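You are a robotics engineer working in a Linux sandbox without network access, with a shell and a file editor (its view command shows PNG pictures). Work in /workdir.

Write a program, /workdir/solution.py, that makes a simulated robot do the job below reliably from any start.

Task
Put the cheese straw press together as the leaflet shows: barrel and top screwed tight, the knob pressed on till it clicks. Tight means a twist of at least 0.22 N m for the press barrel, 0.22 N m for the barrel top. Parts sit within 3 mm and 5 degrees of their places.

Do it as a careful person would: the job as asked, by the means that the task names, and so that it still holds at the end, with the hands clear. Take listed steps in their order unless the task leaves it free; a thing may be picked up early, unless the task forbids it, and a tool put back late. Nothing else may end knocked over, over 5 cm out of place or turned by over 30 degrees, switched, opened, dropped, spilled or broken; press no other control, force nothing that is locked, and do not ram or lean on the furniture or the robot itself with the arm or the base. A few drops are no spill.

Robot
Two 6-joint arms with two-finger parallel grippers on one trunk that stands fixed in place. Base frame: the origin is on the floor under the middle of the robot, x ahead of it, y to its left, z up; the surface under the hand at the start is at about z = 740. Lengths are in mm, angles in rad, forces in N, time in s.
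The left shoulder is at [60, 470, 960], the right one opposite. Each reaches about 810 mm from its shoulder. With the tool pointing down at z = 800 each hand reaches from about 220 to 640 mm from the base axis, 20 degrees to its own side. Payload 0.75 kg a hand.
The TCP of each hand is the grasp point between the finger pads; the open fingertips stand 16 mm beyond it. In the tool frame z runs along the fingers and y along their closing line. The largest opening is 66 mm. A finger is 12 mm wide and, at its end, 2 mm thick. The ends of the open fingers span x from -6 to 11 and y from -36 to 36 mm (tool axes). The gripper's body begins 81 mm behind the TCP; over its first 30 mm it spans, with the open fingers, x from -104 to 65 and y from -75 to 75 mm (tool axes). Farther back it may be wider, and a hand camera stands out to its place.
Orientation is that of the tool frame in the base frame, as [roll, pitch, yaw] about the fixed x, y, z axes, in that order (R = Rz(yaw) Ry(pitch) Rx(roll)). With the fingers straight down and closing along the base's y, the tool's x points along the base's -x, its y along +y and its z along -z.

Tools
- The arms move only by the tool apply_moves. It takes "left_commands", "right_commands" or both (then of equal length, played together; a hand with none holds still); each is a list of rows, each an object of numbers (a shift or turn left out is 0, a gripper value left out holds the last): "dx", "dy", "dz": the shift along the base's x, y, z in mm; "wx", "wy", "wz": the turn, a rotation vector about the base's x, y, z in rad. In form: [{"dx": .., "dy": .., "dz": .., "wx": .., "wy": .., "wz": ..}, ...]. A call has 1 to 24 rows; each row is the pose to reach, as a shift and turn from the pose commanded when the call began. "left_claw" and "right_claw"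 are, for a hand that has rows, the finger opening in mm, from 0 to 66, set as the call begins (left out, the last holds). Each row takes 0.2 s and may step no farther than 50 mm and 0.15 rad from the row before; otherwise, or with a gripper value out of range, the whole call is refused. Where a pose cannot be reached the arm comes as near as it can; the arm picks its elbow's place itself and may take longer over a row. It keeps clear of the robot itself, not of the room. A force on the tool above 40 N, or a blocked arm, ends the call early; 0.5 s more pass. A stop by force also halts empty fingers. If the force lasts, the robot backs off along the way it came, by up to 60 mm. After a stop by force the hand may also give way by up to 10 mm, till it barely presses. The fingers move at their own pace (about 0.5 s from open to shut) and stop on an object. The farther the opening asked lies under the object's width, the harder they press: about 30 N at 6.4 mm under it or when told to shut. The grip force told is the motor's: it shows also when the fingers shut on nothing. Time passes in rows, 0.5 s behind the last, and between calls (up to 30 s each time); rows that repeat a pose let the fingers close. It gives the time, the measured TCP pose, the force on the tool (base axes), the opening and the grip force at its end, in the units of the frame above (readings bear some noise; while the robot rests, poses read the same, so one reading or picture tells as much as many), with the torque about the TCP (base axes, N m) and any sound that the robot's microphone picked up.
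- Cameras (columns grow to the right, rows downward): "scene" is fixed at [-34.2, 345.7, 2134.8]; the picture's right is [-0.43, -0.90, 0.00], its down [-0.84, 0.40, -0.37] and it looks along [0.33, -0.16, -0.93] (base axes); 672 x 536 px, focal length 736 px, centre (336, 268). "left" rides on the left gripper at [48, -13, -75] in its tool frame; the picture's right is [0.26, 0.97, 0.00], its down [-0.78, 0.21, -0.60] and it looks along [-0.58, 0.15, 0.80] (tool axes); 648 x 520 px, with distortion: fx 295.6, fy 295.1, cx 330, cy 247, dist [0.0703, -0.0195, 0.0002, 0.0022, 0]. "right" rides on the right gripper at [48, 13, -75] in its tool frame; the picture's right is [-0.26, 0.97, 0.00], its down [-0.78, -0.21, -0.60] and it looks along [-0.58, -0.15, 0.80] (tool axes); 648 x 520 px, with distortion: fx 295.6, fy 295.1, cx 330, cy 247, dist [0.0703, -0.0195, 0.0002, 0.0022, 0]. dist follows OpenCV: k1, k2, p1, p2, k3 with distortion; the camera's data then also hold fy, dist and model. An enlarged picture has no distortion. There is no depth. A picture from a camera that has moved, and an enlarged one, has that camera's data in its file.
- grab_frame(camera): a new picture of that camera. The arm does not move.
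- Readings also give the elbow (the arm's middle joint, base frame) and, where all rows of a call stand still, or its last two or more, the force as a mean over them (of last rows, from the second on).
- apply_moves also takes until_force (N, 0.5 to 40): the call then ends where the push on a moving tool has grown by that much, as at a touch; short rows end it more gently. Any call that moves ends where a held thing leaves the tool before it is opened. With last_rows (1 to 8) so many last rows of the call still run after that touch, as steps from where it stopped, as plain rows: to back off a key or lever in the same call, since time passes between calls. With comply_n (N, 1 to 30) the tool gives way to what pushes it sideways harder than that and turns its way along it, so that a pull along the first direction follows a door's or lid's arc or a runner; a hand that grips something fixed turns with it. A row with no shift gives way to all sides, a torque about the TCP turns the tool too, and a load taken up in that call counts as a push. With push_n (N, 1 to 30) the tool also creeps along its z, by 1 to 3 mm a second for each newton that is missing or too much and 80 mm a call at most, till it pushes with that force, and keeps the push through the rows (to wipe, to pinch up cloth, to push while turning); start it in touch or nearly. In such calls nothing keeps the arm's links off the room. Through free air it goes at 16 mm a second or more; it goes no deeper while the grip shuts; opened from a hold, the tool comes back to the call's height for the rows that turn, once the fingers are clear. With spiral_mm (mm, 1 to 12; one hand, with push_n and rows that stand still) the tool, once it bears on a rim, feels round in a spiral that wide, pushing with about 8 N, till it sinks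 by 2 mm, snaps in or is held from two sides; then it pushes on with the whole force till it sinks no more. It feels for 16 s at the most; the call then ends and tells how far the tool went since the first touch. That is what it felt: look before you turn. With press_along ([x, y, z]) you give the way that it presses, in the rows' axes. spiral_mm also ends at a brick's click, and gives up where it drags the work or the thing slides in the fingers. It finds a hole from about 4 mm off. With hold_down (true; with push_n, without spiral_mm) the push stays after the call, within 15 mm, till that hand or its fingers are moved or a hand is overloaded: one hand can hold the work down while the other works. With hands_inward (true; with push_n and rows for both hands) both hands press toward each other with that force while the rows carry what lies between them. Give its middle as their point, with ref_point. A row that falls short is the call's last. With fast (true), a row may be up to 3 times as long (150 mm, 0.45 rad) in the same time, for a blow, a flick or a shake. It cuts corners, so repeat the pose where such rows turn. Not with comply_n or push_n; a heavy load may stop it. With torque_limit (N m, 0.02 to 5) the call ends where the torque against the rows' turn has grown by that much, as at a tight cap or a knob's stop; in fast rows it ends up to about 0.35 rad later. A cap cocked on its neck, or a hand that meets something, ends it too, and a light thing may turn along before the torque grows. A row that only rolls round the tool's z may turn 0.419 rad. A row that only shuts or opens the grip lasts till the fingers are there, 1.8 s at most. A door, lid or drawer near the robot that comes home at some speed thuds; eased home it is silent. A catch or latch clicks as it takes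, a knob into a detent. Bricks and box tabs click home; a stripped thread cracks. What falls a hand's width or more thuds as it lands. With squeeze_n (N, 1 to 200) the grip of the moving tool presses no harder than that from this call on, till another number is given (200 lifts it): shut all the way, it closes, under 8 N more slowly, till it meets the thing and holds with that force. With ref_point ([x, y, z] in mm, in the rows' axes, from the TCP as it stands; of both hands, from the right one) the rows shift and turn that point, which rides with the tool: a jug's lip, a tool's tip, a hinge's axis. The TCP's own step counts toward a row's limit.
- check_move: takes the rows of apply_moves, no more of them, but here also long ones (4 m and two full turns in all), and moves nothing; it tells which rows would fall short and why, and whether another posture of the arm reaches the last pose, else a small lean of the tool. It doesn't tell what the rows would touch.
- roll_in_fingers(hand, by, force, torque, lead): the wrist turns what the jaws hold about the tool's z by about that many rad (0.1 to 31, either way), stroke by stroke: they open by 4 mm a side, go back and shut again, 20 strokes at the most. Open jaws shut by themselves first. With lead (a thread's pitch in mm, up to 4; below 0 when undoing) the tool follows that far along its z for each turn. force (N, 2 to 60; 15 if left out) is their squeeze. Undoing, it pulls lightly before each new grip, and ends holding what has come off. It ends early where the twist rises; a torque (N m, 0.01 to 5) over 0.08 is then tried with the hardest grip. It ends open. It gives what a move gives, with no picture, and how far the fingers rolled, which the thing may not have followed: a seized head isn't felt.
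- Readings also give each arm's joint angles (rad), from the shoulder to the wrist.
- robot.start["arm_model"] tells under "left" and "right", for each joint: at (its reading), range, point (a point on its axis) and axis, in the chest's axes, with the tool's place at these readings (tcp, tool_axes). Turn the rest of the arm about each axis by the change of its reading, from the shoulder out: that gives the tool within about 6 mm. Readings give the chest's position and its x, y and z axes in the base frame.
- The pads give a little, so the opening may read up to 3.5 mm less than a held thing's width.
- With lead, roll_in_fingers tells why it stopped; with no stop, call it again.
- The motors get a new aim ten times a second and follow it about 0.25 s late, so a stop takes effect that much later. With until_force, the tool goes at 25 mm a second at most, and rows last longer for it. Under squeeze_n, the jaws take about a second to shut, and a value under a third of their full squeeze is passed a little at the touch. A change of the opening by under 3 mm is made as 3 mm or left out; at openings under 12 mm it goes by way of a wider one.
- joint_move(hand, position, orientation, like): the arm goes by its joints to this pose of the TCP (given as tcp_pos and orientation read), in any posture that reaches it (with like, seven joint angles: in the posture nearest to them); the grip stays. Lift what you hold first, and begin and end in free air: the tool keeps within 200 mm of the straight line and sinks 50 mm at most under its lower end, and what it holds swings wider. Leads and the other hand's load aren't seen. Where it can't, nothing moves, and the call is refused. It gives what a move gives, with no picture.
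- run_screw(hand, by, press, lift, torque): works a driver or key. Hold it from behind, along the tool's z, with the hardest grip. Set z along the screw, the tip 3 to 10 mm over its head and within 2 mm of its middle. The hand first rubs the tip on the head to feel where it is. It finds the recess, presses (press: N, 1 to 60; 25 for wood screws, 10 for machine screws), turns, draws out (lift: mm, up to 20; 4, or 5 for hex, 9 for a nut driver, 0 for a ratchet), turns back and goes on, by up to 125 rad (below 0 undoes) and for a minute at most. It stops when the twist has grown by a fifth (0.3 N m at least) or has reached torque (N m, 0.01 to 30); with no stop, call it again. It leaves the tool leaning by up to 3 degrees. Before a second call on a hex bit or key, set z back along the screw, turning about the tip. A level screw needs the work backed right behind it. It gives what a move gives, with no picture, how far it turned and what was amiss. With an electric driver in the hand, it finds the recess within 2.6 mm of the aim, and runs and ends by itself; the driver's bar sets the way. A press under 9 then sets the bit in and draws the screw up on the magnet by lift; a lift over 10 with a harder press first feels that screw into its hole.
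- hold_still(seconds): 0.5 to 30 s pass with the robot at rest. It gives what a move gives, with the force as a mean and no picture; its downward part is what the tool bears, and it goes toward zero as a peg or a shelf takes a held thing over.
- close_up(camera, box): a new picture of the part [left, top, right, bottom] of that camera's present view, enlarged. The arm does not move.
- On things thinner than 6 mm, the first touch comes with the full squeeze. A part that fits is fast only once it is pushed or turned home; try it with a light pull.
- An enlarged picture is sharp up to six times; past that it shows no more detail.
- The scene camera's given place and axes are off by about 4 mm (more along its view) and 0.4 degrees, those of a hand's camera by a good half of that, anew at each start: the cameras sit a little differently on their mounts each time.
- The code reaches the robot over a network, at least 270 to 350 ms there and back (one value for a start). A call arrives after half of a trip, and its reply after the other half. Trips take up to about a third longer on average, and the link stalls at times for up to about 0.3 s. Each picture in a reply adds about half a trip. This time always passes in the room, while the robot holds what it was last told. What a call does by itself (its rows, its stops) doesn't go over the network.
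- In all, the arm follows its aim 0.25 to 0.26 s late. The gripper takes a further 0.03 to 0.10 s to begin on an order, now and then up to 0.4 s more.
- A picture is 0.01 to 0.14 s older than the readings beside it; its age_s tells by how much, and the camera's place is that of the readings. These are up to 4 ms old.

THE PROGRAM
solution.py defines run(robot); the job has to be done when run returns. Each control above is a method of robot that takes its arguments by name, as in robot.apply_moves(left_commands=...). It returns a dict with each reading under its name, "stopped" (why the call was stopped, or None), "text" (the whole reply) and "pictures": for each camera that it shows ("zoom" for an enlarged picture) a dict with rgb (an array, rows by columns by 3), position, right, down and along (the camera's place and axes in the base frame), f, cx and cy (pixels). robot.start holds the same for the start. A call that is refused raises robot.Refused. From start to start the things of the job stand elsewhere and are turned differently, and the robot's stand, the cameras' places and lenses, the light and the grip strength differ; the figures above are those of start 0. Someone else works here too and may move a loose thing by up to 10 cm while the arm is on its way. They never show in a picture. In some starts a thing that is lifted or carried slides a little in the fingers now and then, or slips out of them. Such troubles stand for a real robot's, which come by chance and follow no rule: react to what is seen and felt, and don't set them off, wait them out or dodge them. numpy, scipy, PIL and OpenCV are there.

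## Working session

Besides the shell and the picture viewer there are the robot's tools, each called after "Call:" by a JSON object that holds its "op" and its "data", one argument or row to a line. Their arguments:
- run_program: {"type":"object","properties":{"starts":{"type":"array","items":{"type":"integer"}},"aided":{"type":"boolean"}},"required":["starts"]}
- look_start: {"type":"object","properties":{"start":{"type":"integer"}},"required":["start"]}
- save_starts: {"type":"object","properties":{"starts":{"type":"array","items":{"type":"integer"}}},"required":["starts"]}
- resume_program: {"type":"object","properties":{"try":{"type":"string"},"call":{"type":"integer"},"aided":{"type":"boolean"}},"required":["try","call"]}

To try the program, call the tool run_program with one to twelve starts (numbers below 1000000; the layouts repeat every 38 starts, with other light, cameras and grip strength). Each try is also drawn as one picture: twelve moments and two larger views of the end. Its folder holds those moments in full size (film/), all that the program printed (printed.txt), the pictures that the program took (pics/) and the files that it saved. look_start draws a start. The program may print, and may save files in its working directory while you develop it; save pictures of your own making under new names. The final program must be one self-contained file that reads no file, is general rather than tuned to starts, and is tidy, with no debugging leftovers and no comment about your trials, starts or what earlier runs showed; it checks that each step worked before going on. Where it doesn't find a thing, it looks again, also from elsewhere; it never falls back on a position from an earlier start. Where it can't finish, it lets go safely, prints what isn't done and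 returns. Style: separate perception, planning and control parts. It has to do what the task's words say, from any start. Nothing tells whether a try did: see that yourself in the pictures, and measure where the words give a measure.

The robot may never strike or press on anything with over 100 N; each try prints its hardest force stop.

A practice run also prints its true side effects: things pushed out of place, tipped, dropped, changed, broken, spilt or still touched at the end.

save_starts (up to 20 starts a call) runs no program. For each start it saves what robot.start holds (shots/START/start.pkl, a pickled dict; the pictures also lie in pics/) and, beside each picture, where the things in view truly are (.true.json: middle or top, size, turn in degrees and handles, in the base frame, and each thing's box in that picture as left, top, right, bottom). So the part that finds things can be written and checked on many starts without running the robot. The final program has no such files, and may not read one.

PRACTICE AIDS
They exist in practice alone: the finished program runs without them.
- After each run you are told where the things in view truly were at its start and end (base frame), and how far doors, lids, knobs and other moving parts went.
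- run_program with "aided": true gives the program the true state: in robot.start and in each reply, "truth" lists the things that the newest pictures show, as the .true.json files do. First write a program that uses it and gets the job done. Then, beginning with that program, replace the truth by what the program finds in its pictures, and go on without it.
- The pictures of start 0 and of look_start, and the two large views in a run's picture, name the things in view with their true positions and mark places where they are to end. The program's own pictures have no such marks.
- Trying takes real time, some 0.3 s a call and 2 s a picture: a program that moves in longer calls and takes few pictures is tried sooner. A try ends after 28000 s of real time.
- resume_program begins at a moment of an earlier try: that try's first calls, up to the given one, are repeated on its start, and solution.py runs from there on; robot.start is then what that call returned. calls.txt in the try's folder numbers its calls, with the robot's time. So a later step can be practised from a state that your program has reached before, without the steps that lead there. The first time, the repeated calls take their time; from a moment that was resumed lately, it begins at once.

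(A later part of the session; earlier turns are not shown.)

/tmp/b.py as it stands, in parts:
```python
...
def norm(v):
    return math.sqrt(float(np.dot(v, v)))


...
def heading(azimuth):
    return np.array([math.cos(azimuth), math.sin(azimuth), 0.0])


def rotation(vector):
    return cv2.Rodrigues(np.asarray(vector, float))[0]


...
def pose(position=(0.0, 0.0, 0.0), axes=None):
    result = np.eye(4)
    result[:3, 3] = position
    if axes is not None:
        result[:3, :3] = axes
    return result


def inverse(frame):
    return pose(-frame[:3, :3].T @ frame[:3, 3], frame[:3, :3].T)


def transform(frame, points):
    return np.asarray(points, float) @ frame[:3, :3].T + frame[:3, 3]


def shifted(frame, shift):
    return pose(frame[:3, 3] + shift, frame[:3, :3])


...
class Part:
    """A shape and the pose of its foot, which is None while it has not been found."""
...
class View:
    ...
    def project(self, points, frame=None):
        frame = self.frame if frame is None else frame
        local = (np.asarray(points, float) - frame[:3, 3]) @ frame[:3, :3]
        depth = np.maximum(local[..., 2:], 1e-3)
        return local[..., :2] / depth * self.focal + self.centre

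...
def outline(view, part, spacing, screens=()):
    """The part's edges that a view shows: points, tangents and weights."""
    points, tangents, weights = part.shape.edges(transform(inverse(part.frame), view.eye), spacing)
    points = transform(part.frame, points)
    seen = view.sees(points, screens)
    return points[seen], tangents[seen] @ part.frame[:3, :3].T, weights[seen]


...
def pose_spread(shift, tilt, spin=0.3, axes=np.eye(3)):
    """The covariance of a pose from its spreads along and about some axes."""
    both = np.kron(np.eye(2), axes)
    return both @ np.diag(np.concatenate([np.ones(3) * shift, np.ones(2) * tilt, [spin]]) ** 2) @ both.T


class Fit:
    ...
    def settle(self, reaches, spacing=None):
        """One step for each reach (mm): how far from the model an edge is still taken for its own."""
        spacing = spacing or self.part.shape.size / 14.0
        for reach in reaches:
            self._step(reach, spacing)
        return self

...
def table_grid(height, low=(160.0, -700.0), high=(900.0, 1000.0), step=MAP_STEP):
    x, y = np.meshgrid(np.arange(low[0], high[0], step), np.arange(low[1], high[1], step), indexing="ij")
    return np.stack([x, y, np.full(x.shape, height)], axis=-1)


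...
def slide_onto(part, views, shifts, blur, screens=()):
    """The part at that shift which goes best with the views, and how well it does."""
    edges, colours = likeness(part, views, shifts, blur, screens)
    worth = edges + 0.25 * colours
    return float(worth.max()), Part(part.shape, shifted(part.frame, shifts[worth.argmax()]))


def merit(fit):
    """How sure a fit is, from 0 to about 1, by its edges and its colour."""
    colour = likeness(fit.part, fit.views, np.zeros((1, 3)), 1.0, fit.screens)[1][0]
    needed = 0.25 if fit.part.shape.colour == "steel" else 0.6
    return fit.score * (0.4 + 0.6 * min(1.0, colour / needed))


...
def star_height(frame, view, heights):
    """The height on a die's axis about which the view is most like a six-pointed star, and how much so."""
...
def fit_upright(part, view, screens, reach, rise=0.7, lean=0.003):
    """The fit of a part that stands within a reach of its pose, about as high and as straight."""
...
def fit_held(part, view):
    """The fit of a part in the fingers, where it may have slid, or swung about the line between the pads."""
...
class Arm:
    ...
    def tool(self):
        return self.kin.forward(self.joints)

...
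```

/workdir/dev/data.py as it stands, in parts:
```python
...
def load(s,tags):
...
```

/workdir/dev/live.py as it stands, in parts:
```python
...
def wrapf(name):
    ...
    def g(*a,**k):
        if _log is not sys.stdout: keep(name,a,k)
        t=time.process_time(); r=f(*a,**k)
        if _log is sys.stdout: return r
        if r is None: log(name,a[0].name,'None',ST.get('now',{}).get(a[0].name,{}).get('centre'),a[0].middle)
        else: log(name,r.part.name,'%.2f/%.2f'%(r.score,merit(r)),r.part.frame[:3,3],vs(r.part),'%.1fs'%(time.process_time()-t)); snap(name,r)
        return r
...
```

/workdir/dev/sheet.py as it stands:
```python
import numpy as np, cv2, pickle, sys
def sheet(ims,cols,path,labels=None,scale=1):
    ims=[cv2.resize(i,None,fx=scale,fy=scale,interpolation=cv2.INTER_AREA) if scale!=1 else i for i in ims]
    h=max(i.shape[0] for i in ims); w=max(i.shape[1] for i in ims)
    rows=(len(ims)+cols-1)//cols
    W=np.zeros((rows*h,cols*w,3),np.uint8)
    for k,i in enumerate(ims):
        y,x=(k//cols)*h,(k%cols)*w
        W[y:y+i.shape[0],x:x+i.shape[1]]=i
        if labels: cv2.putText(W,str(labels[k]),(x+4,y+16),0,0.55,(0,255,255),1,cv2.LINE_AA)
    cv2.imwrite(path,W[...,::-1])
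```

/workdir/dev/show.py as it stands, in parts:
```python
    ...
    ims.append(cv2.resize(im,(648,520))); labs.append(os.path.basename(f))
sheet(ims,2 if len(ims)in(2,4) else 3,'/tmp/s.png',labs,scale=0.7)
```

```bash
cd /workdir && grep -h -A1 "fit_held die" runs/0[34]*/log.txt | grep -v '^--' | paste - - | sed -E 's/.*fit_held die ([0-9.]+).*err (\[[^]]*\]) tilt ([0-9./]+).*hold (left|right) (\[[^]]*\]) lean (.*)/\1 \2 t\3 \4 \5 \6/' | grep left | awk '{print}' | cut -c1-90 | head -70; cat dev/helds.py; grep -n "def fit_held" -A16 src/45_finding.py; grep -n "^PAD\|FINGERTIP =" src/*.py
```

```text
0.73 [ 2.3 -1.9 -1.5] t0.5/0 left [-0.2 -0.6 11. ] 17.4
0.73 [ 2.1 -2.  -1.3] t0.2/0 left [-0.3 -0.7 11.1] 17.4
0.72 [ 2.1 -1.9 -1.5] t0.8/2 left [-1.2 -0.7 14.9] 0.6
0.71 [ 2.3  0.3 -1.6] t2.5/4 left [ 0.6  0.9 11.8] 2.5
0.75 [ 5.5 -4.3 -1.9] t0.0/1 left [-0.5  0.7 13.5] 0.1
0.77 [ 5.  -4.2 -2.3] t0.2/1 left [-0.5  0.6 13.5] 0.1
0.74 [ 5.2 -3.3 -2.1] t0.2/1 left [-0.5  0.7 13.5] 0.2
0.74 [ 5.7 -4.3 -1.7] t0.6/1 left [-0.   0.5 14.7] 0.6
0.75 [ 1.2  0.6 -1.2] t1.9/3 left [ 0.   0.1 13.9] 1.7
0.76 [ 3.9 -4.2 -1.7] t0.5/1 left [-0.5  0.3 13.7] 0.3
0.76 [ 2.3  0.4 -1.6] t0.6/1 left [ 1.2  0.7 15.6] 0.4
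0.77 [-3.  -1.6 -1. ] t1.9/3 left [ 1.4  0.2 14.9] 2.0
0.74 [-4.4  4.9 -0.8] t1.0/2 left [-0.1  0.7 14.6] 1.0
0.74 [ 2.  -2.  -1.2] t0.6/0 left [-1.  -0.7 11.7] 17.7
0.73 [ 2.5 -1.4 -0.9] t0.2/1 left [-1.  -0.7 11.9] 17.6
0.72 [ 1.6 -1.9 -1.8] t0.7/1 left [-2.  -0.7 12.6] 0.4
0.72 [ 0.1  0.8 -1.2] t1.0/2 left [ 1.4 -1.1 15.3] 0.8
0.72 [ 3.4  0.1 -0.7] t0.3/1 left [ 0.2  0.8 14.4] 0.2
0.73 [ 2.5 -1.8 -1.5] t0.3/1 left [-3.  -0.9 12.8] 0.2
0.74 [ 3.2 -0.4 -1.5] t0.5/1 left [-0.2  0.7 13.2] 0.5
0.73 [-0.1  1.1 -2.2] t0.2/1 left [ 0.5 -0.3 13.5] 0.2
0.75 [-0.9 -5.  -1. ] t0.2/1 left [-1.7 -0.1 13.2] 0.3
0.73 [ 3.8 -2.  -1.3] t0.5/1 left [-0.  -0.2 13. ] 0.5
0.72 [ 3.6  0.1 -1. ] t0.5/1 left [ 0.3  0.9 12.8] 0.3
0.75 [ 0.4 -2.2 -0.4] t0.4/1 left [ 0.8 -0.2 13.7] 0.6
0.73 [ 2.6 -4.4 -1.6] t0.6/0 left [-0.6 -0.4 10.9] 18.0
0.73 [ 3.6 -4.2 -1.2] t0.1/0 left [-0.6 -0.4 11. ] 18.1
0.72 [ 3.  -4.2 -1.6] t0.6/2 left [ 0.6 -0.3 13.7] 0.4
0.49 [ 3.   0.7 -3.4] t12.5/13 left [-1.9  0.8 10.3] 13.2
0.69 [ 2.4  0.7 -1.8] t2.8/4 left [-1.2  0.5  8.8] 14.5
0.74 [ 2.1  0.6 -1.7] t0.3/1 left [-1.1 -0.3 13.7] 0.1
0.75 [ 3.7 -0.9 -1.3] t0.8/1 left [ 0.4  0.8 12.1] 0.6
0.73 [ 4.3 -0.5 -0.6] t0.6/1 left [-2.4  0.5 12.9] 0.5
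0.73 [-0.5 -0.2 -0.4] t0.9/2 left [ 0.6  0.3 14.5] 0.6
0.75 [ 3.5  1.5 -0.2] t0.4/1 left [-0.1  0.9 12.4] 0.3
0.76 [-4.9  1.  -1.9] t0.4/1 left [ 3.6  0.5 14.7] 0.3
0.74 [ 4.5 -3.2 -1.8] t0.3/1 left [ 0.2 -0.8 14.2] 0.4
0.69 [ 0.5  0.9 -2. ] t0.4/2 left [-0.   0.4 15.4] 0.4
0.74 [ 3.3 -4.6 -1. ] t1.3/2 left [-0.1  1.  14.6] 1.3
0.75 [ 3.6 -5.4 -1.1] t1.1/2 left [-0.1  1.  14.7] 1.4
0.74 [ 4.3 -4.6 -1.1] t0.4/1 left [-0.1  1.  14.6] 1.5
0.74 [ 3.5 -5.1 -1.7] t0.2/1 left [ 1.   0.7 14.5] 0.1
0.74 [ 2.4 -0.5 -1.2] t0.2/1 left [ 0.8  0.2 15. ] 0.2
0.70 [-0.9  0.5 -0.7] t0.6/2 left [ 0.1 -0.7 13.3] 0.5
0.71 [ 4.6 -0.7 -1.1] t0.3/1 left [-1.9 -1.5 11.3] 0.4
0.74 [ 5.  -1.4 -2.3] t0.3/1 left [-1.5 -0.7 12.7] 0.6
0.70 [ 3.6 -3.  -2.4] t0.7/0 left [-0.  -0.2 13.4] 0.5
0.75 [ 2.8 -3.9 -0.7] t0.6/0 left [ 2.1 -0.3 10.6] 17.7
0.75 [ 2.8 -3.8 -1. ] t0.2/1 left [ 2.1 -0.3 10.7] 17.8
0.72 [ 2.7 -3.4 -1.5] t0.5/2 left [-0.4 -0.3 13.5] 0.5
0.48 [ 3.2  1.3 -2. ] t2.2/9 left [-0.2 -0.6 10.7] 2.0
0.74 [-0.2 -0.5 -0.2] t0.8/2 left [-0.   0.5 13.3] 0.6
0.73 [ 2.8 -0.6 -1.7] t0.3/1 left [ 2.8 -0.3 14.9] 0.3
0.71 [-0.8 -0.3 -1.5] t0.2/1 left [-0.4 -0.7 13.7] 0.1
0.73 [ 3.6 -0.7 -1.6] t0.2/1 left [-0.5  0.4 13.2] 0.3
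0.70 [-0.5  0.2 -1.7] t0.9/2 left [ 0.9 -0.5 14.3] 0.6
0.74 [ 2.9 -0.3 -1. ] t0.4/0 left [-0.1  0.4 14.4] 0.5
0.71 [-0.9 -0.2 -1.5] t0.1/1 left [ 0.2 -0.7 13.3] 0.1
0.74 [ 5.1 -0.6 -2.2] t0.6/0 left [-1.4 -0.7 12.2] 0.9
0.72 [ 3.7 -2.5 -2.4] t0.7/0 left [-0.7 -0.2 14.3] 0.6
0.71 [-0.5 -0.3 -1.1] t0.6/1 left [-0.3 -0.7 13.9] 0.6
0.75 [ 4.9 -1.2 -1.6] t0.6/0 left [-0.6 -0.7 12.6] 0.8
0.76 [-3.  -2.3 -1.2] t0.4/1 left [-2.4 -0.4 12.5] 0.0
0.74 [-4.8  4.2 -0.2] t1.4/2 left [-0.7 -0.6 13.6] 1.4
0.72 [ 3.8 -2.8 -1.8] t0.5/0 left [-2.  -0.2 11.8] 0.9
0.75 [-0.6 -2.3 -1. ] t0.1/1 left [ 0.1  0.9 13.7] 0.3
0.74 [ 3.4  0.9 -1. ] t0.2/1 left [-0.9 -0.1 14.1] 0.2
0.75 [ 0.3 -1.3 -0.2] t0.6/1 left [ 1.8  0.5 14.1] 0.6
from live import *
import live
fs=sorted(f for f in glob.glob('/workdir/runs/0[2-9]*/fits/*fit_held*.pkl') if int(f.split('/')[3][:3])>=27)[int(sys.argv[1])::2]; n=0
for f in fs:
    name,a,k,tr=pickle.load(open(f,'rb')); t=(tr or {}).get(a[0].name)
    if t is None: continue
    r=fit_held(*a,**k); n+=1; e=r.part.middle-t['centre']; dt=math.degrees(r.part.tilt)-t['tilt']
    if norm(e)>8.5 or abs(e[2])>4.5 or (abs(dt)>5 and abs(dt)<170) or r.score<0.4: live._print(f[14:],'%.2f'%r.score,e,'prior',a[0].middle-t['centre'],'tilt %.0f/%.0f/%s'%(math.degrees(a[0].tilt),math.degrees(r.part.tilt),t['tilt']))
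live._print(n)
346:def fit_held(part, view):
347-    """The fit of a part in the fingers, where it may have slid, or swung about the line between the pads."""
348-    def worth(each):
349-        return each.score - min(0.15, 0.012 * norm(each.part.middle - part.middle) + 0.2 * angle_between(
350-            each.part.frame[:3, 2], part.frame[:3, 2]))
351-
352-    axes, pad = view.tool[:3, :3], transform(view.tool, PAD)
353-    spread = pose_spread([2.0, 0.7, 2.0], [0.015, 0.05], 0.03, axes)
354-    fit = Fit(part, [view], spread, pivot=pad).settle(ROUGH_REACHES[4:])
355-    if fit.score < 0.55:
356-        length, axis = 12.0 + 0.2 * part.shape.height, part.frame[:3, 2]
357-        shifts = table_grid(0.0, (-12.0, -length), (12.1, length), 1.5).reshape(-1, 3)[:, :2] @ [np.cross(axes[:, 1], axis), axis]
358-        for swings in (np.linspace(-0.2, 0.2, 9), np.linspace(-1.3, 1.3, 45)):
359-            guesses = [slide_onto(Part(part.shape, pose(pad, rotation(axes[:, 1] * swing)) @ shifted(part.frame, -pad)),
360-                                  [view], shifts, 1.0) for swing in swings]
361-            for _, guess in sorted(guesses, key=lambda guess: -guess[0])[:3]:
362-                other = Fit(guess, [view], spread, pivot=pad).settle(ROUGH_REACHES[4:])
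src/20_shapes.py:223:FINGERTIP = 16.0
src/20_shapes.py:224:PAD = np.array([2.5, 0.0, 9.0])
```

```bash
cd /workdir && cat src/40_outline.py && sed -n 225,264p src/45_finding.py && sed -n 305,383p src/45_finding.py
```

```text
# ======================================================================================
# Perception: fitting a part's outline to pictures
# ======================================================================================

SEARCH_OFFSETS = np.arange(-7.0, 8.0)
ROD_RADIUS, ROD_BLUR = 5.2, 1.2


def outline(view, part, spacing, screens=()):
    """The part's edges that a view shows: points, tangents and weights."""
    points, tangents, weights = part.shape.edges(transform(inverse(part.frame), view.eye), spacing)
    points = transform(part.frame, points)
    seen = view.sees(points, screens)
    return points[seen], tangents[seen] @ part.frame[:3, :3].T, weights[seen]


def in_picture(view, points, tangents):
    """The pixels of edge points, and the directions across the edges there."""
    pixels = view.project(points)
    along = view.project(points + 0.1 * tangents) - pixels
    return pixels, along[:, ::-1] * [1.0, -1.0] / np.maximum(np.linalg.norm(along, axis=1), 1e-9)[:, None]


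def level_for(pixels):
    """The halving of a picture after which so many pixels have become about one."""
    return int(np.clip(round(math.log2(max(pixels, 1.0))), 0, 4))


def edges_across(view, pixels, across, level):
    """Along a short line across each point: the offsets (pixels) and strengths of the picture's edges."""
    step = 2.0 ** level
    lines = pixels[:, None] / step + across[:, None] * SEARCH_OFFSETS[:, None]
    along = across[:, None, ::-1] * [1.0, -1.0]
    left, middle, right = (sample(view.shades(level), lines + k * along) for k in (-1.5, 0.0, 1.5))
    shades = (left + middle + right) / 3.0
    slope = np.linalg.norm(shades[:, 2:] - shades[:, :-2], axis=-1) / 2.0
    skew = np.linalg.norm(right - left, axis=-1)[:, 2:-2] / 3.0
    before, peak, after = slope[:, :-2], slope[:, 1:-1], slope[:, 2:]
    offsets = SEARCH_OFFSETS[2:-2] + (after - before) / np.maximum(4.0 * peak - 2.0 * (before + after), 1e-6)
    strength = peak ** 2 / (peak ** 2 + 6.0 * skew ** 2 + EDGE_STEP ** 2)
    is_peak = (peak >= before) & (peak > after)
    return np.where(is_peak, offsets, 0.0) * step, strength * is_peak


def pose_spread(shift, tilt, spin=0.3, axes=np.eye(3)):
    """The covariance of a pose from its spreads along and about some axes."""
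    both = np.kron(np.eye(2), axes)
    return both @ np.diag(np.concatenate([np.ones(3) * shift, np.ones(2) * tilt, [spin]]) ** 2) @ both.T


class Fit:
    """A part's pose, moved from a guess until its outline lies on the edges in some views.

    The guess counts by its covariance, which is about the pivot (the part's middle unless given).
    Each view may lie aside by what its camera's pose is unsure of.  With a floor, the part's lowest
    point stays at that height.  A bright rod mirrors the table at its sides and looks too thin, so
    its edges are matched more loosely.
    """

    def __init__(self, part, views, spread, screens=(), pivot=None, floor=None):
        self.part = Part(part.shape, part.frame)
        self.guess, self.screens, self.floor = part.frame, screens, floor
        self.views = [view for view in views if view.inside(view.project(part.rims)).mean() > 0.15]
        self.pivot = np.array([0.0, 0.0, part.shape.height / 2.0]) if pivot is None else transform(inverse(part.frame), pivot)
        self.slips = np.zeros((len(self.views), 2))
        self.trust = np.diag([0.0] * 6 + [(view.doubt * view.scale_at(part.middle)) ** -2.0
                                          for view in self.views for _ in "uv"])
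        self.trust[:6, :6] = np.linalg.inv(spread)
        self.spread = spread
        self.score = self.seen = 0.0

    def settle(self, reaches, spacing=None):
        """One step for each reach (mm): how far from the model an edge is still taken for its own."""
        spacing = spacing or self.part.shape.size / 14.0
        for reach in reaches:
            self._step(reach, spacing)
        return self

    def _step(self, reach, spacing):
        frame = self.part.frame
        pivot = transform(frame, self.pivot)
        away = np.concatenate([pivot - transform(self.guess, self.pivot), difference(self.guess, frame)[3:], self.slips.ravel()])
        matrix, pull = self.trust.copy(), -self.trust @ away
        matched = total = 0.0
        for index, view in enumerate(self.views):
            points, tangents, weights = outline(view, self.part, spacing, self.screens)
            if len(points) == 0:
                continue
            pixels, across = in_picture(view, points, tangents)
            scale = view.scale_at(self.part.middle)
            width = max(reach * scale, 0.9)
            offsets, strength = edges_across(view, pixels + self.slips[index], across, level_for(width / 1.7))
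            thin = np.linalg.norm(transform(inverse(frame), points)[:, :2], axis=1) < ROD_RADIUS
            width = np.maximum(width, thin * ROD_BLUR * scale)
            claim = strength * np.exp(-0.5 * (offsets / width[:, None]) ** 2)
            found = claim.sum(axis=1) + 1e-9
            local = (points - view.eye) @ view.frame[:3, :3]
            gradient = np.c_[across, -np.sum(across * local[:, :2], axis=1) / local[:, 2]] @ view.frame[:3, :3].T
            gradient *= view.focal / local[:, 2:]
            rows = np.zeros((len(points), len(pull)))
            rows[:, :3], rows[:, 3:6] = gradient, np.cross(points - pivot, gradient)
            rows[:, 6 + 2 * index:8 + 2 * index] = across
            weighted = rows.T * (weights * found / (found + 0.25) * min(1.0, spacing / 4.0) / width ** 2)
            matrix += weighted @ rows
            pull += weighted @ (np.sum(claim * offsets, axis=1) / found)
            worth = min(scale, 2.0) * spacing
            matched, total = matched + worth * weights @ claim.max(axis=1), total + worth * weights.sum()
        if self.floor is not None:
            lowest = min(self.part.rims, key=lambda point: point[2])
            row = np.concatenate([UP, np.cross(lowest - pivot, UP), 0.0 * self.slips.ravel()])
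            matrix, pull = matrix + np.outer(row, row) / 0.5, pull + row * (self.floor - lowest[2]) / 0.5
        covariance = np.linalg.inv(matrix)
        step = covariance @ pull
        turn = rotation(step[3:6])
        self.part.frame = pose(pivot + step[:3] + turn @ (frame[:3, 3] - pivot), turn @ frame[:3, :3])
        self.slips += step[6:].reshape(-1, 2)
        self.spread, self.score, self.seen = covariance[:6, :6], matched / (total + 10.0), total


        pivot = pose(fit.part.at(shape.bulk))
        jolt = nudge(random.normal(size=6) * ([0.8] * 3 + [2.0 / shape.size] * 3))
        other = Fit(Part(shape, pivot @ jolt @ inverse(pivot) @ fit.part.frame), fit.views, spread, fit.screens, floor=fit.floor)
        fit = max(fit, other.settle(ROUGH_REACHES[-5:]), key=lambda each: each.score)
    return fit


def best_fit(fits):
    best = max(fits, key=evidence, default=None)
    return polished(best) if best is not None and 0.2 < merit(best) < 0.62 else best


def overlaps(part, others):
    core = np.array([part.at(part.shape.bulk)])
    return any(other.distance(core)[0] < 0.0 for other in others)


def find_parts(names, views, world, area=None):
    """The best fit for each of the named parts that the views show, no two in one place."""
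    area = area or (world.table_low - 20.0, world.table_high)
    taken = [part for part in world.parts.values() if part.frame is not None and part.name not in names]
    found = []
    for shape in (SHAPES[name] for name in names):
        searches = [[(spot, tilts) for spot in colour_spots(views, world, shape, TABLE_Z + height, area)[:6]]
                    for height, tilts in ([(100.0, shape.rests[:2]), (28.0, shape.rests)] if shape.name == "barrel"
                                          else [(17.0, shape.rests)])]
        for spot, tilts in filter(None, itertools.chain(*itertools.zip_longest(*searches))):
            fit = best_fit(fit for fit in fits_at(shape, spot, tilts, views, world) if not overlaps(fit.part, taken))
            if fit is not None:
                found.append(fit)
                if merit(fit) > GOOD_FIT:
                    break
    result = {}
    for fit in sorted(found, key=merit, reverse=True):
        if fit.part.name not in result and merit(fit) > POOR_FIT and not overlaps(fit.part, taken):
            result[fit.part.name] = fit
            taken.append(fit.part)
    return result


def refit(part, views, world, screens=()):
    """A closer fit of a loose part that is about where it was; None if the views do not show it there."""
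    lowest = part.rims[:, 2].min()
    floor = min(world.floors(part.middle, 1e3), key=lambda z: abs(z - lowest)) if lowest < TABLE_Z + 22.0 else None
    fits = [Fit(part, views, pose_spread(5.0, tilt, 0.1), screens, floor=floor).settle(ROUGH_REACHES) for tilt in (0.03, 0.1)]
    fits += fits_at(part.shape, part.at(part.shape.bulk), part.shape.rests, views, world, screens)
    fit = best_fit([fit for fit in fits if not world.is_sunk(fit.part)] or fits)
    if merit(fit) < 0.28 or (fit.score < 0.42 and norm(fit.part.middle - part.middle) > 6.0):
        return None
    if part.name == "plunger" and fit.part.tilt > 1.0 and abs(fit.part.tilt - part.shape.lying) > 0.03:
        fit = lowered(fit, world)
    if part.name == "die":
        height, worth = star_height(fit.part.frame, views[-1], np.arange(-4.0, 17.0))
        if worth > 0.25 and height > part.shape.height / 2.0:
            fit = Fit(Part(part.shape, fit.part.turned_over), views, pose_spread(1.0, 0.03), screens, floor=fit.floor)
    return finished(fit)


def is_still_there(part, view, screens):
    fit = Fit(part, [view], pose_spread(2.0, 0.05, 0.05), screens).settle(ROUGH_REACHES[4:])
    return merit(fit) > 0.28 and norm(fit.part.at(part.shape.bulk) - part.at(part.shape.bulk)) < 5.0


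def fit_upright(part, view, screens, reach, rise=0.7, lean=0.003):
    """The fit of a part that stands within a reach of its pose, about as high and as straight."""
    found = part
    for far, step in ((reach, 3.0), (6.0, 1.5)) if reach > 20.0 else ((reach, 1.5),):
        moved = [Part(screen.shape, shifted(screen.frame, found.middle - part.middle)) for screen in screens]
        found = slide_onto(found, [view], level_shifts(far, step), step, moved)[1]
    return finished(Fit(found, [view], pose_spread([2.0, 2.0, rise], lean, 0.05), moved).settle(ROUGH_REACHES[3:]))


def fit_on_axis(shape, foot, heights, view, screens):
    """The fit of a part that stands over a point, at about one of some heights."""
    guesses = [slide_onto(Part(shape, frame), [view], level_shifts(1.5, 1.5), 1.5, screens)
               for height in heights for frame in lying_poses(shape, 0.0, foot, foot[2] + height)]
    fits = [Fit(part, [view], pose_spread([1.5, 1.5, 4.0], 0.04, 0.1), screens).settle(ROUGH_REACHES[3:])
            for _, part in sorted(guesses, key=lambda guess: -guess[0])[:2]]
    return finished(max(fits, key=lambda fit: fit.score))


def fit_held(part, view):
    """The fit of a part in the fingers, where it may have slid, or swung about the line between the pads."""
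    def worth(each):
        return each.score - min(0.15, 0.012 * norm(each.part.middle - part.middle) + 0.2 * angle_between(
            each.part.frame[:3, 2], part.frame[:3, 2]))

    axes, pad = view.tool[:3, :3], transform(view.tool, PAD)
    spread = pose_spread([2.0, 0.7, 2.0], [0.015, 0.05], 0.03, axes)
    fit = Fit(part, [view], spread, pivot=pad).settle(ROUGH_REACHES[4:])
    if fit.score < 0.55:
        length, axis = 12.0 + 0.2 * part.shape.height, part.frame[:3, 2]
        shifts = table_grid(0.0, (-12.0, -length), (12.1, length), 1.5).reshape(-1, 3)[:, :2] @ [np.cross(axes[:, 1], axis), axis]
        for swings in (np.linspace(-0.2, 0.2, 9), np.linspace(-1.3, 1.3, 45)):
            guesses = [slide_onto(Part(part.shape, pose(pad, rotation(axes[:, 1] * swing)) @ shifted(part.frame, -pad)),
                                  [view], shifts, 1.0) for swing in swings]
            for _, guess in sorted(guesses, key=lambda guess: -guess[0])[:3]:
                other = Fit(guess, [view], spread, pivot=pad).settle(ROUGH_REACHES[4:])
                if other.seen > 0.3 * fit.seen and worth(other) > worth(fit):
                    fit = other
            if fit.score > 0.45:
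                break
    return finished(fit)


def least_seen(views, world, hint, tried):
    """The place on the table where another look is most needed, near a hint if there is one."""
    grid = table_grid(TABLE_Z + 15.0, world.table_low + 30.0, (760.0, world.table_high[1] - 30.0), 20.0)
    seen = np.zeros(grid.shape[:2], np.float32)
    for view in views:
        seen += view.sees(grid) * (0.6 if view.camera == "scene" else 1.0)
    need = cv2.GaussianBlur(0.3 ** seen * (world.leaflet.distance(grid) > 0.0), (0, 0), 2.5)
    for spot in tried:
        need = need * (1.0 - 0.95 * np.exp(-np.sum((grid - spot)[..., :2] ** 2, axis=-1) / 110.0 ** 2))
    centre, spread = ((450.0, 200.0), 600.0) if hint is None else (hint[:2], 250.0)
    need = need / (1.0 + np.sum((grid[..., :2] - centre) ** 2, axis=-1) / spread ** 2)
    return grid[np.unravel_index(need.argmax(), need.shape)]
```

```bash
cd /workdir && sed -n 60,218p src/55_grasps.py
```

```text
            continue
        path = straight_path(arm.kin, joints, shifted(aim.tool, aim.back))
        if path is None or path[-1][2] < 0.33 or min(abs(q[4]) for q in path) < WRIST_GAP - 0.05:
            continue
        path = [joints] + path[::-2]
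        if space.clearance(path).min() < margin or (usable is not None and not usable(aim)):
            continue
        if shun:
            cost += 0.3 * max(0.0, 12.0 - space.clearance(path, shun).min())
        if best is None or cost < best.cost:
            best = Aim(cost, aim.tool, aim.back, **aim.notes)
            best.arm, best.before = arm, path[1]
    return best


def squared_frame(part, kin):
    """The part's pose, spun so that its y axis is level, or the other way up if it is alike both ways."""
    frame = part.turned_over if part.name in ("collar", "yoke") and part.tilt > math.pi / 2.0 else part.frame
    if part.shape.wings is not None:
        return frame
    axis = frame[:3, 2]
    if abs(axis[2]) > 0.94:
        turn = rot_z(bearing(kin, part.middle)) @ rot_y(math.pi * (axis[2] < 0.0))
        return pose(frame[:3, 3], turn_onto(turn[:, 2], axis) @ turn)
    return pose(frame[:3, 3], rot_z(math.atan2(axis[1], axis[0])) @ rot_y(math.acos(axis[2])))


def grasp_aims(part, kin, leans, heights, width, turns=None):
    """Ways to close the fingers across a part's axis, leaning by so much from straight along it."""
    frames = [squared_frame(part, kin)]
    if part.name == "collar" and abs(frames[0][2, 2]) < 0.5:
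        frames.append(Part(part.shape, frames[0]).turned_over)
    if turns is None:
        turns = (np.radians([0, 20, -20, 40, -40, 180, 160, 200, 140, 220]) if part.shape.wings is not None
                 else np.radians(np.arange(0, 360, 15)))
    for frame, lean, height, turn, roll in itertools.product(frames, leans, heights, turns, (0.0, math.pi)):
        axes = tool_axes(turn, lean, roll)
        local = pose(UP * height - axes @ PAD, axes)
        tool = frame @ local
        if tool[2, 2] < -0.25 and (roll == 0.0 or abs(math.sin(lean)) > 0.01):
            slope = abs(frame[2, 2])
            cost = (2.5 * slope * abs(math.sin(lean)) + 5.0 * abs(tool[2, 1]) + 0.5 * (1.0 + tool[2, 2])
                    + 0.03 * (1.0 - slope) * abs(height - GRIPS[part.name].balance) + 0.2 * heights.index(height)
                    + (part.shape.wings is not None) * abs(math.sin(turn)))
            yield Aim(cost, tool, -STAND_OFF * tool[:3, 2], hold=inverse(local), height=height, width=width,
                      kind=(lean, height, roll))


def skewed(aims):
    """Grasps of a lying part, also spun a little about the vertical; the closing fingers swing the part along."""
    for aim in aims:
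        pad = transform(aim.tool, PAD)
        for spin in (0.0, 0.2, -0.2, 0.4, -0.4) if abs(aim.tool[2, 1]) < 0.55 else (0.0,):
            tool = pose(pad, rot_z(spin)) @ shifted(aim.tool, -pad)
            yield Aim(aim.cost + 4.0 * abs(spin), tool, rot_z(spin) @ aim.back, **aim.notes)


def opening_for(width):
    return min(66.0, width + 16.0)


def upright_tool(tool, hold, place):
    """The tool pose, as like a given one as can be, that has the held part upright with its foot at a place."""
    axes = turn_onto(tool[:3, :3] @ hold[:3, 2], UP) @ tool[:3, :3]
    return pose(place - axes @ hold[:3, 3], axes)


def placing_aims(kin, hold, place, back, cost=0.0, count=16):
    """The ways, spun about the vertical, to have a held part upright with its foot at a place."""
    closing = hold[1, :3]
    first = bearing(kin, place) + math.pi / 2.0 - math.atan2(closing[1], closing[0])
    for spin in first + np.arange(count) * 2.0 * math.pi / count:
        yield Aim(cost, pose(place, rot_z(spin)) @ inverse(hold), back, place=place)


def level_reach(kin, points):
    return np.linalg.norm((points - kin.shoulder)[..., :2], axis=-1)


def free_spots(world, part, kin, others, farthest=DOWN_REACH[1]):
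    """Flat and free places for a part, best where a hand can take it from above, and what speaks against each."""
    spots = table_grid(TABLE_Z, np.maximum(world.table_low + [55.0, 120.0], [285.0, -450.0]),
                       (620.0, world.table_high[1] - 150.0), 18.0).reshape(-1, 3)
    edge = world.board_gap(spots)
    spots[edge < 0.0, 2] += BOARD_SIZE[2]
    reach = level_reach(kin, spots)
    room = np.min([other.distance(spots + height * UP) - 35.0 * (other.rims[:, 2].max() > TABLE_Z + 90.0)
                   for other in others for height in (8.0, 40.0)] + [world.leaflet.distance(spots + 20.0 * UP) - 40.0], axis=0)
    room -= part.shape.span
    good = (reach > DOWN_REACH[0]) & (reach < farthest) & (np.abs(edge) > part.shape.radius + 14.0) & (room > 28.0)
    cost = (0.003 * np.linalg.norm(spots - part.middle, axis=1) + 0.03 * np.maximum(0.0, 70.0 - room)
            + 0.02 * np.maximum(0.0, 60.0 - np.abs(edge)) + 0.5 * (edge < 0.0)
            + 0.008 * np.maximum(0.0, world.table_low[0] + 130.0 - spots[:, 0])
            + 0.02 * np.maximum(0.0, reach - DOWN_REACH[1]))
    return cheapest_first(zip(cost[good], spots[good]))


def cheapest_first(entries):
    return sorted(entries, key=lambda entry: entry[0])


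def plan_standing(arm, hold, spots, space, shun=()):
    """How an arm can stand a part, held in this way, on one of some spots, and draw its fingers back."""
    def can_leave(aim):
        back = postures(arm.kin, shifted(aim.tool, -45.0 * aim.tool[:3, 2]), arm.joints)
        return bool(back) and space.clearance(back[:1])[0] > 0.0

    longest = 595.0 + arm.kin.HAND * math.hypot(hold[2, 0], hold[2, 1])
    spots = [entry for entry in spots if level_reach(arm.kin, entry[1]) < longest]
    spots = spots[:24] + spots[24::len(spots) // 32 + 1]
    for first in range(0, len(spots), 8):
        aims = [aim for cost, spot in spots[first:first + 8] for aim in placing_aims(arm.kin, hold, spot, LIFT * UP, cost, 12)]
        best = best_aim(arm, aims, space, shun, usable=can_leave)
        if best is not None:
            return best
    return None


def laying_aims(world, part, hold, spots, others):
    """Ways to put a held part on its side, or else upside down, flat and clear of others over some spots."""
    shape, roll = part.shape, rot_z(-math.atan2(hold[2, 1], hold[2, 0]))
    for tilt, turn in itertools.product((shape.lying, math.pi), np.arange(16) * math.pi / 8.0):
        axes = rot_z(turn) @ rot_y(tilt) @ roll
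        for cost, spot in spots[::len(spots) // 30 + 1] if axes[2] @ hold[2, :3] < -0.25 else ():
            foot = spot - axes[:, 2] * GRIPS[part.name].balance
            laid = Part(shape, pose([foot[0], foot[1], spot[2] - (shape.rims @ axes[2]).min()], axes))
            rims = laid.rims[::3]
            room = min(other.distance(rims).min() for other in [*others, world.leaflet])
            edge = world.board_gap(rims) * math.copysign(1.0, world.board_gap(spot))
            if room > 25.0 and edge.min() > 6.0 and world.on_table(rims, 45.0).all():
                yield Aim(0.5 * cost + 0.03 * max(0.0, 70.0 - room) + 5.0 * (tilt == math.pi),
                          laid.frame @ inverse(hold), LIFT * UP, laid=laid)


def holder_aims(kin, site):
    """Ways for a hand to hold the barrel from the side, under its flange."""
    for swing, tilt, height in itertools.product(np.linspace(-0.9, 0.9, 13), (1.5, 1.42), (82.0, 76.0, 88.0)):
        axes = tool_axes(bearing(kin, site) + swing, tilt)
        yield Aim(abs(swing) + 3.0 * (1.5 - tilt) + 0.05 * abs(height - 82.0),
                  pose(site + height * UP - axes @ PAD, axes), -STAND_OFF * axes[:, 2], height=height)


def taking_aims(frame, giving_tool, grip):
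    """Ways to take a part by its top from a hand that holds its foot, with the fingers crosswise."""
    closing = frame[:3, :3].T @ giving_tool[:3, 1]
    for turn in math.atan2(closing[1], closing[0]) + np.array([0.0, math.pi]):
        local = pose(UP * grip.fitting - tool_axes(turn) @ PAD, tool_axes(turn))
        yield Aim(0.0, frame @ local, STAND_OFF * frame[:3, 2], hold=inverse(local), height=grip.fitting, width=grip.width)


def giving_aims(hold, taker):
    """Ways to hold a part out in the air between the arms, its top towards the taker."""
    for x, z, side, spin in itertools.product((370.0, 300.0, 440.0), (1050.0, 1130.0), (0.0, 0.4, -0.4), range(12)):
        axis = heading(side + math.copysign(math.pi / 2.0, taker.kin.shoulder[1]))
        frame = pose([x, 0.0, z], turn_onto(UP, axis) @ rot_z(spin * math.pi / 6.0))
        tool = frame @ inverse(hold)
        yield Aim(abs(side) + abs(x - 370.0) / 300.0 + (z - 1050.0) / 300.0, tool, -STAND_OFF * tool[:3, 2], frame=frame)
```

```bash
cd /workdir && cat > dev/cock4.py <<'E'
from live import *
import live
name,a,k,tr=pickle.load(open(glob.glob('/workdir/runs/042_start87/fits/159_fit_held_die*')[0],'rb'))
r=fit_held(*a); part,view=a; live._print('held %.2f'%r.score,math.degrees(r.part.tilt),tr['die']['tilt'], (inverse(view.tool)@r.part.frame)[:3,2]*57)
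axes, pad = view.tool[:3, :3], transform(view.tool, PAD)
for sx in (-0.15,0,0.15):
  for sy in (-0.15,0,0.15):
    g=Part(part.shape,pose(part.middle,rotation(axes@[sx,sy,0]))@shifted(part.frame,-part.middle))
    r=Fit(g,[view],pose_spread([2.0,0.7,2.0],0.08,0.03,axes)).settle(ROUGH_REACHES[3:])
    live._print(sx,sy,'%.2f'%r.score,'%.1f'%math.degrees(r.part.tilt),(inverse(view.tool)@r.part.frame)[:3,2]*57)
def fit_cocked(ring,view):
    middle=ring.at(28.0)
    guesses=[Part(SHAPES['die'],pose(middle,rotation(0.55*heading(turn)))@pose(-6.0*UP)) for turn in np.arange(18)*math.pi/9.0]
    return max((Fit(g,[view],pose_spread(1.5,0.1),[ring]).settle(ROUGH_REACHES[3:]) for g in guesses),key=merit)
fs=sorted(glob.glob('/workdir/runs/047_start83/fits/*fit_upright_ring*'))[1:14]+sorted(glob.glob('/workdir/runs/042_start87/fits/1[67]*fit_upright_ring*'))+sorted(glob.glob('/workdir/runs/047_start[79]*/fits/[01][0-6]*fit_upright_ring*'))
ims=[]
for f in fs:
    name,a,k,tr=pickle.load(open(f,'rb')); part,view,screens,reach=a[:4]
    if not tr or 'die' not in tr or norm(np.subtract(tr['die']['centre'],tr['ring']['centre']))>20: continue
    ring=fit_upright(part,view,[],reach).part; ring.frame[2,3]=part.frame[2,3]
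    r=fit_cocked(ring,view)
    live._print(f[13:],'%.2f/%.2f'%(r.score,merit(r)),'%.0f/%s'%(math.degrees(r.part.tilt),tr['die']['tilt']),r.part.middle-ring.frame[:3,3])
    im=view.rgb.copy(); P,T,W=outline(view,r.part,2.5,r.screens)
    for x in view.project(P): cv2.circle(im,tuple(x.round().astype(int)),2,(0,255,0),-1)
    ims.append(cv2.resize(im,(648,520)))
from sheet import sheet
sheet(ims[::2][:9],3,'/tmp/s.png',[str(i) for i in range(9)],scale=0.65)
E
python dev/cock4.py
```

```text
held 0.49 2.2531508076012305 9 [ -2.   -0.3 -57. ]
-0.15 -0.15 0.46 6.4 [  4.7  -4.4 -56.6]
-0.15 0 0.48 5.7 [  2.4  -5.2 -56.7]
-0.15 0.15 0.48 9.5 [ -6.2  -6.8 -56.2]
0 -0.15 0.47 4.8 [  4.7  -1.2 -56.8]
0 0 0.50 2.6 [  2.4  -1.2 -56.9]
0 0.15 0.65 6.8 [ -6.6  -0.4 -56.6]
0.15 -0.15 0.47 7.1 [  5.9   4.2 -56.5]
0.15 0 0.48 4.3 [  2.3   3.7 -56.8]
0.15 0.15 0.62 6.9 [ -6.6   1.4 -56.6]
/047_start83/fits/119_fit_upright_ring.pkl 0.56/0.56 31/31 [-1.3  1.1 29. ]
/047_start83/fits/146_fit_upright_ring.pkl 0.50/0.50 29/30 [-1.8  1.2 29.6]
/047_start83/fits/175_fit_upright_ring.pkl 0.50/0.50 28/31 [-0.7 -0.1 30.4]
/047_start83/fits/200_fit_upright_ring.pkl 0.58/0.58 30/31 [-1.3  0.9 28.5]
/047_start83/fits/231_fit_upright_ring.pkl 0.59/0.55 40/40 [-1.   0.7 28.7]
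/047_start83/fits/260_fit_upright_ring.pkl 0.59/0.54 40/40 [-0.8  0.6 28.5]
/047_start83/fits/289_fit_upright_ring.pkl 0.57/0.53 41/41 [-0.9  0.7 28.8]
/047_start83/fits/318_fit_upright_ring.pkl 0.46/0.45 42/44 [-0.7  0.6 28.7]
/047_start83/fits/348_fit_upright_ring.pkl 0.61/0.57 39/38 [-1.   0.9 28.3]
/047_start83/fits/376_fit_upright_ring.pkl 0.62/0.59 39/39 [-0.9  0.9 28.5]
/047_start83/fits/404_fit_upright_ring.pkl 0.61/0.56 40/39 [-1.   0.9 28.5]
/047_start83/fits/430_fit_upright_ring.pkl 0.44/0.42 26/47 [ 0.4 -0.4 30.1]
/047_start83/fits/456_fit_upright_ring.pkl 0.58/0.54 40/40 [-1.1  0.8 28.4]
/042_start87/fits/168_fit_upright_ring.pkl 0.55/0.55 29/31 [-1.3  0.1 29.1]
/042_start87/fits/173_fit_upright_ring.pkl 0.54/0.54 33/31 [ 0.   0.4 30.6]
/047_start79/fits/065_fit_upright_ring.pkl 0.53/0.53 31/0 [-1.1  0.6 30.4]
/047_start79/fits/129_fit_upright_ring.pkl 0.53/0.53 30/0 [-0.5  0.4 30.6]
/047_start79/fits/160_fit_upright_ring.pkl 0.54/0.54 30/0 [-0.5  0.5 30.7]
/047_start91/fits/069_fit_upright_ring.pkl 0.55/0.55 31/0 [ 0.5  1.3 29.4]
/047_start91/fits/100_fit_upright_ring.pkl 0.55/0.55 31/0 [ 0.5  1.3 29.4]
/047_start91/fits/133_fit_upright_ring.pkl 0.53/0.53 21/0 [-0.4  1.8 29.7]
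/047_start91/fits/163_fit_upright_ring.pkl 0.55/0.55 21/0 [-0.5  1.8 29.5]
```

View /tmp/s.png

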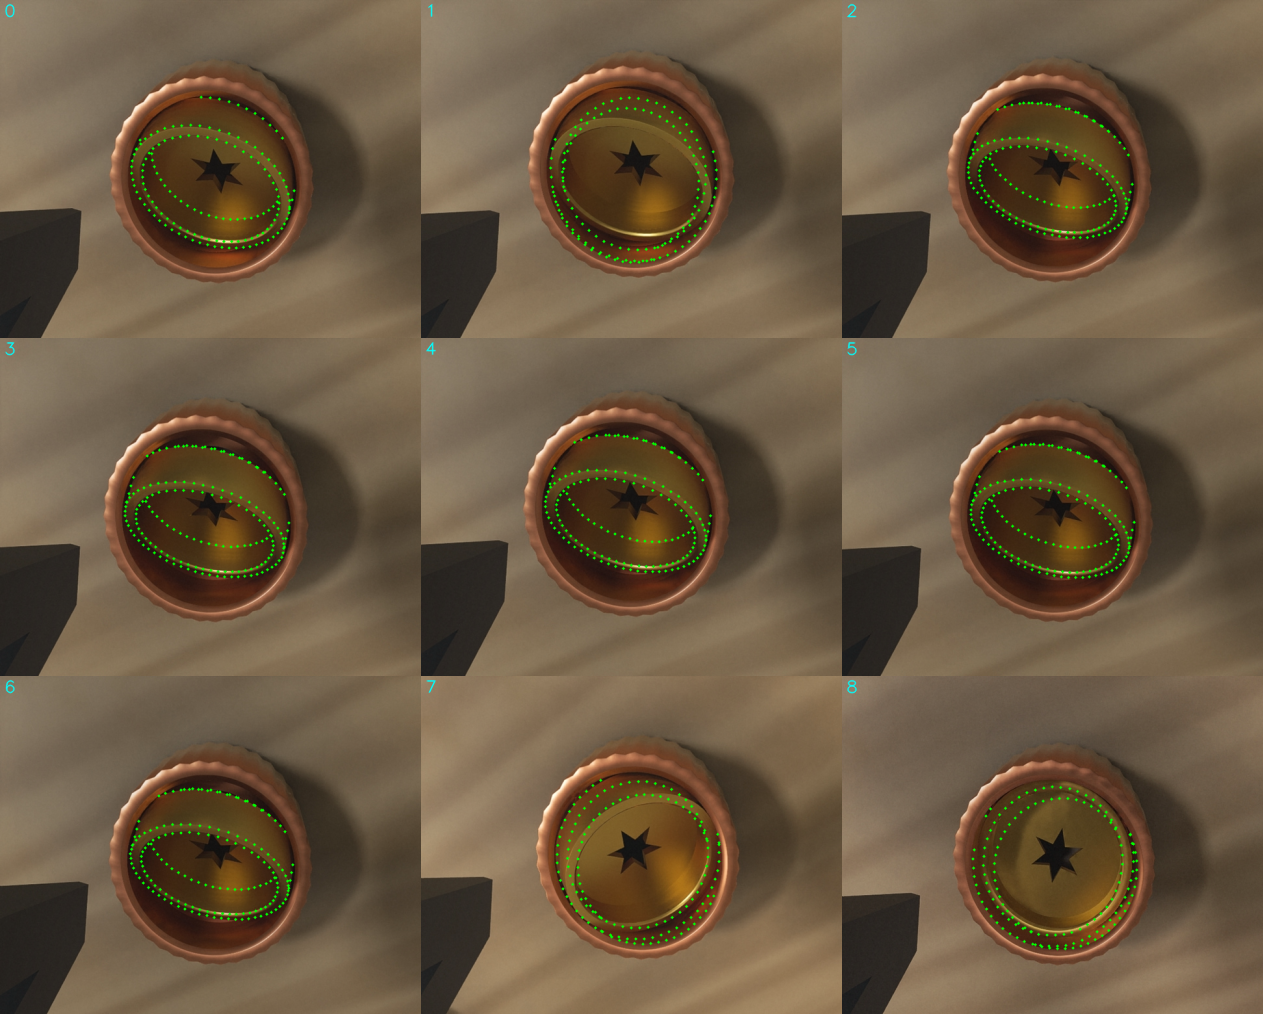

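```bash
cd /workdir && cat > dev/cock4.py <<'E'
from live import *
import live
name,a,k,tr=pickle.load(open(glob.glob('/workdir/runs/042_start87/fits/159_fit_held_die*')[0],'rb'))
part,view=a
axes, pad = view.tool[:3, :3], transform(view.tool, PAD)
spread = pose_spread([2.0, 0.7, 2.0], [0.015, 0.05], 0.03, axes)
length, axis = 12.0 + 0.2 * part.shape.height, part.frame[:3, 2]
shifts = table_grid(0.0, (-12.0, -length), (12.1, length), 1.5).reshape(-1, 3)[:, :2] @ [np.cross(axes[:, 1], axis), axis]
for swing in np.linspace(-0.2,0.2,9):
    s,g=slide_onto(Part(part.shape, pose(pad, rotation(axes[:, 1] * swing)) @ shifted(part.frame, -pad)),[view], shifts, 1.0)
    r=Fit(g, [view], spread, pivot=pad).settle(ROUGH_REACHES[4:])
    live._print('%.2f %.3f %.2f'%(swing,s,r.score),(inverse(view.tool)@r.part.frame)[:3,2]*57,(r.part.middle-part.middle)@axes)
def fit_cocked(ring,view):
    middle=ring.at(28.0)
    guesses=[Part(SHAPES['die'],pose(middle,rotation(0.6*heading(turn)))@pose(-6.0*UP)) for turn in np.arange(24)*math.pi/12.0]
    fits=[Fit(g,[view],pose_spread(1.0,0.1),[ring]).settle(ROUGH_REACHES[3:]) for g in guesses]
    return max(fits,key=lambda f:f.score+star_height(f.part.frame,view,[1.0,2.5,4.0])[1])
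fs=sorted(glob.glob('/workdir/runs/047_start83/fits/*fit_upright_ring*'))[1:14]+sorted(glob.glob('/workdir/runs/042_start87/fits/[1-4]*fit_upright_ring*'))[-6:]+sorted(glob.glob('/workdir/runs/047_start[79]*/fits/[01][0-6]*fit_upright_ring*'))
ims=[]
for f in fs:
    name,a,k,tr=pickle.load(open(f,'rb')); part,view,screens,reach=a[:4]
    if not tr or 'die' not in tr or norm(np.subtract(tr['die']['centre'],tr['ring']['centre']))>20: continue
    ring=fit_upright(part,view,[],reach).part; ring.frame[2,3]=part.frame[2,3]
    r=fit_cocked(ring,view)
    live._print(f[13:],'%.2f/%.2f'%(r.score,merit(r)),'%.0f/%s'%(math.degrees(r.part.tilt),tr['die']['tilt']),r.part.middle-ring.frame[:3,3],star_height(r.part.frame,view,[1.0,2.5,4.0]))
    im=view.rgb.copy(); P,T,W=outline(view,r.part,2.5,r.screens)
    for x in view.project(P): cv2.circle(im,tuple(x.round().astype(int)),2,(0,255,0),-1)
    ims.append(cv2.resize(im,(648,520)))
from sheet import sheet
sheet([ims[i] for i in (1,2,7,11,13,14,15,16,17)],3,'/tmp/s.png',[str(i) for i in range(9)],scale=0.55)
E
python dev/cock4.py
```

```text
-0.20 0.810 0.44 [  7.3   0.  -56.5] [ 0.9 -0.4  1.1]
-0.15 0.817 0.47 [  5.6  -0.1 -56.7] [ 1.1 -0.3  0.4]
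-0.10 0.823 0.48 [  4.5  -0.1 -56.8] [ 1.2 -0.3  0.2]
-0.05 0.819 0.50 [  2.9  -0.2 -56.9] [ 1.3 -0.3 -0.4]
0.00 0.817 0.51 [  0.9  -0.3 -57. ] [ 1.4 -0.3 -0.9]
0.05 0.815 0.58 [ -2.8  -0.1 -56.9] [ 1.5 -0.2 -1.9]
0.10 0.803 0.60 [ -4.1  -0.1 -56.9] [ 1.6 -0.2 -2.2]
0.15 0.803 0.70 [ -7.4  -0.1 -56.5] [ 1.6 -0.3 -3.1]
0.20 0.798 0.70 [ -7.7  -0.1 -56.5] [ 1.7 -0.3 -3.2]
/047_start83/fits/119_fit_upright_ring.pkl 0.59/0.59 31/31 [-1.2  0.9 28.6] (2.5, np.float32(0.8170623))
/047_start83/fits/146_fit_upright_ring.pkl 0.38/0.38 34/30 [-0.7  0.4 28.1] (1.0, np.float32(0.798613))
/047_start83/fits/175_fit_upright_ring.pkl 0.38/0.38 33/31 [-0.9  0.7 28.3] (1.0, np.float32(0.65527105))
/047_start83/fits/200_fit_upright_ring.pkl 0.54/0.54 31/31 [-1.1  0.8 28.4] (2.5, np.float32(0.8011106))
/047_start83/fits/231_fit_upright_ring.pkl 0.59/0.55 40/40 [-0.8  0.6 28.3] (2.5, np.float32(0.6507631))
/047_start83/fits/260_fit_upright_ring.pkl 0.60/0.55 40/40 [-0.8  0.5 28.3] (2.5, np.float32(0.6101441))
/047_start83/fits/289_fit_upright_ring.pkl 0.56/0.53 41/41 [-0.7  0.5 28.4] (2.5, np.float32(0.59822416))
/047_start83/fits/318_fit_upright_ring.pkl 0.59/0.54 44/44 [-0.6  0.3 28.7] (2.5, np.float32(0.38731593))
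/047_start83/fits/348_fit_upright_ring.pkl 0.59/0.56 39/38 [-0.8  0.8 28.2] (2.5, np.float32(0.6484392))
/047_start83/fits/376_fit_upright_ring.pkl 0.61/0.57 39/39 [-0.8  0.8 28.3] (2.5, np.float32(0.6653181))
/047_start83/fits/404_fit_upright_ring.pkl 0.60/0.55 40/39 [-0.8  0.7 28.3] (2.5, np.float32(0.61714596))
/047_start83/fits/430_fit_upright_ring.pkl 0.63/0.62 46/47 [-0.5  0.3 28.5] (2.5, np.float32(0.24598764))
/047_start83/fits/456_fit_upright_ring.pkl 0.58/0.53 40/40 [-1.   0.7 28.3] (2.5, np.float32(0.63770443))
/042_start87/fits/256_fit_upright_ring.pkl 0.45/0.45 33/32 [-0.5  1.1 27.3] (2.5, np.float32(0.830645))
/042_start87/fits/319_fit_upright_ring.pkl 0.35/0.35 34/32 [-0.3  0.6 27.4] (1.0, np.float32(0.7881319))
/042_start87/fits/400_fit_upright_ring.pkl 0.56/0.56 33/32 [-0.8  0.7 28.1] (2.5, np.float32(0.77200586))
/042_start87/fits/451_fit_upright_ring.pkl 0.56/0.56 33/32 [-0.6  0.9 28.4] (2.5, np.float32(0.62143695))
/042_start87/fits/460_fit_upright_ring.pkl 0.57/0.57 31/30 [-0.6  1.2 28.1] (2.5, np.float32(0.71855426))
/042_start87/fits/478_fit_upright_ring.pkl 0.47/0.47 29/29 [-0.5  0.8 27.9] (2.5, np.float32(0.82749885))
/047_start79/fits/065_fit_upright_ring.pkl 0.35/0.35 28/0 [-1.   0.2 28.1] (1.0, np.float32(0.4358552))
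/047_start79/fits/129_fit_upright_ring.pkl 0.37/0.37 26/0 [-0.9 -0.2 27.8] (2.5, np.float32(0.5761416))
/047_start79/fits/160_fit_upright_ring.pkl 0.39/0.39 26/0 [-1.  -0.  27.8] (2.5, np.float32(0.5457307))
/047_start91/fits/069_fit_upright_ring.pkl 0.34/0.34 26/0 [-0.6  0.4 28.2] (2.5, np.float32(0.58585984))
/047_start91/fits/100_fit_upright_ring.pkl 0.36/0.36 26/0 [-0.6  0.6 28.3] (2.5, np.float32(0.59111935))
/047_start91/fits/133_fit_upright_ring.pkl 0.40/0.40 26/0 [ 0.1  0.7 27.8] (1.0, np.float32(0.57975036))
/047_start91/fits/163_fit_upright_ring.pkl 0.38/0.38 26/0 [-0.2  0.6 27.8] (1.0, np.float32(0.57339585))
```

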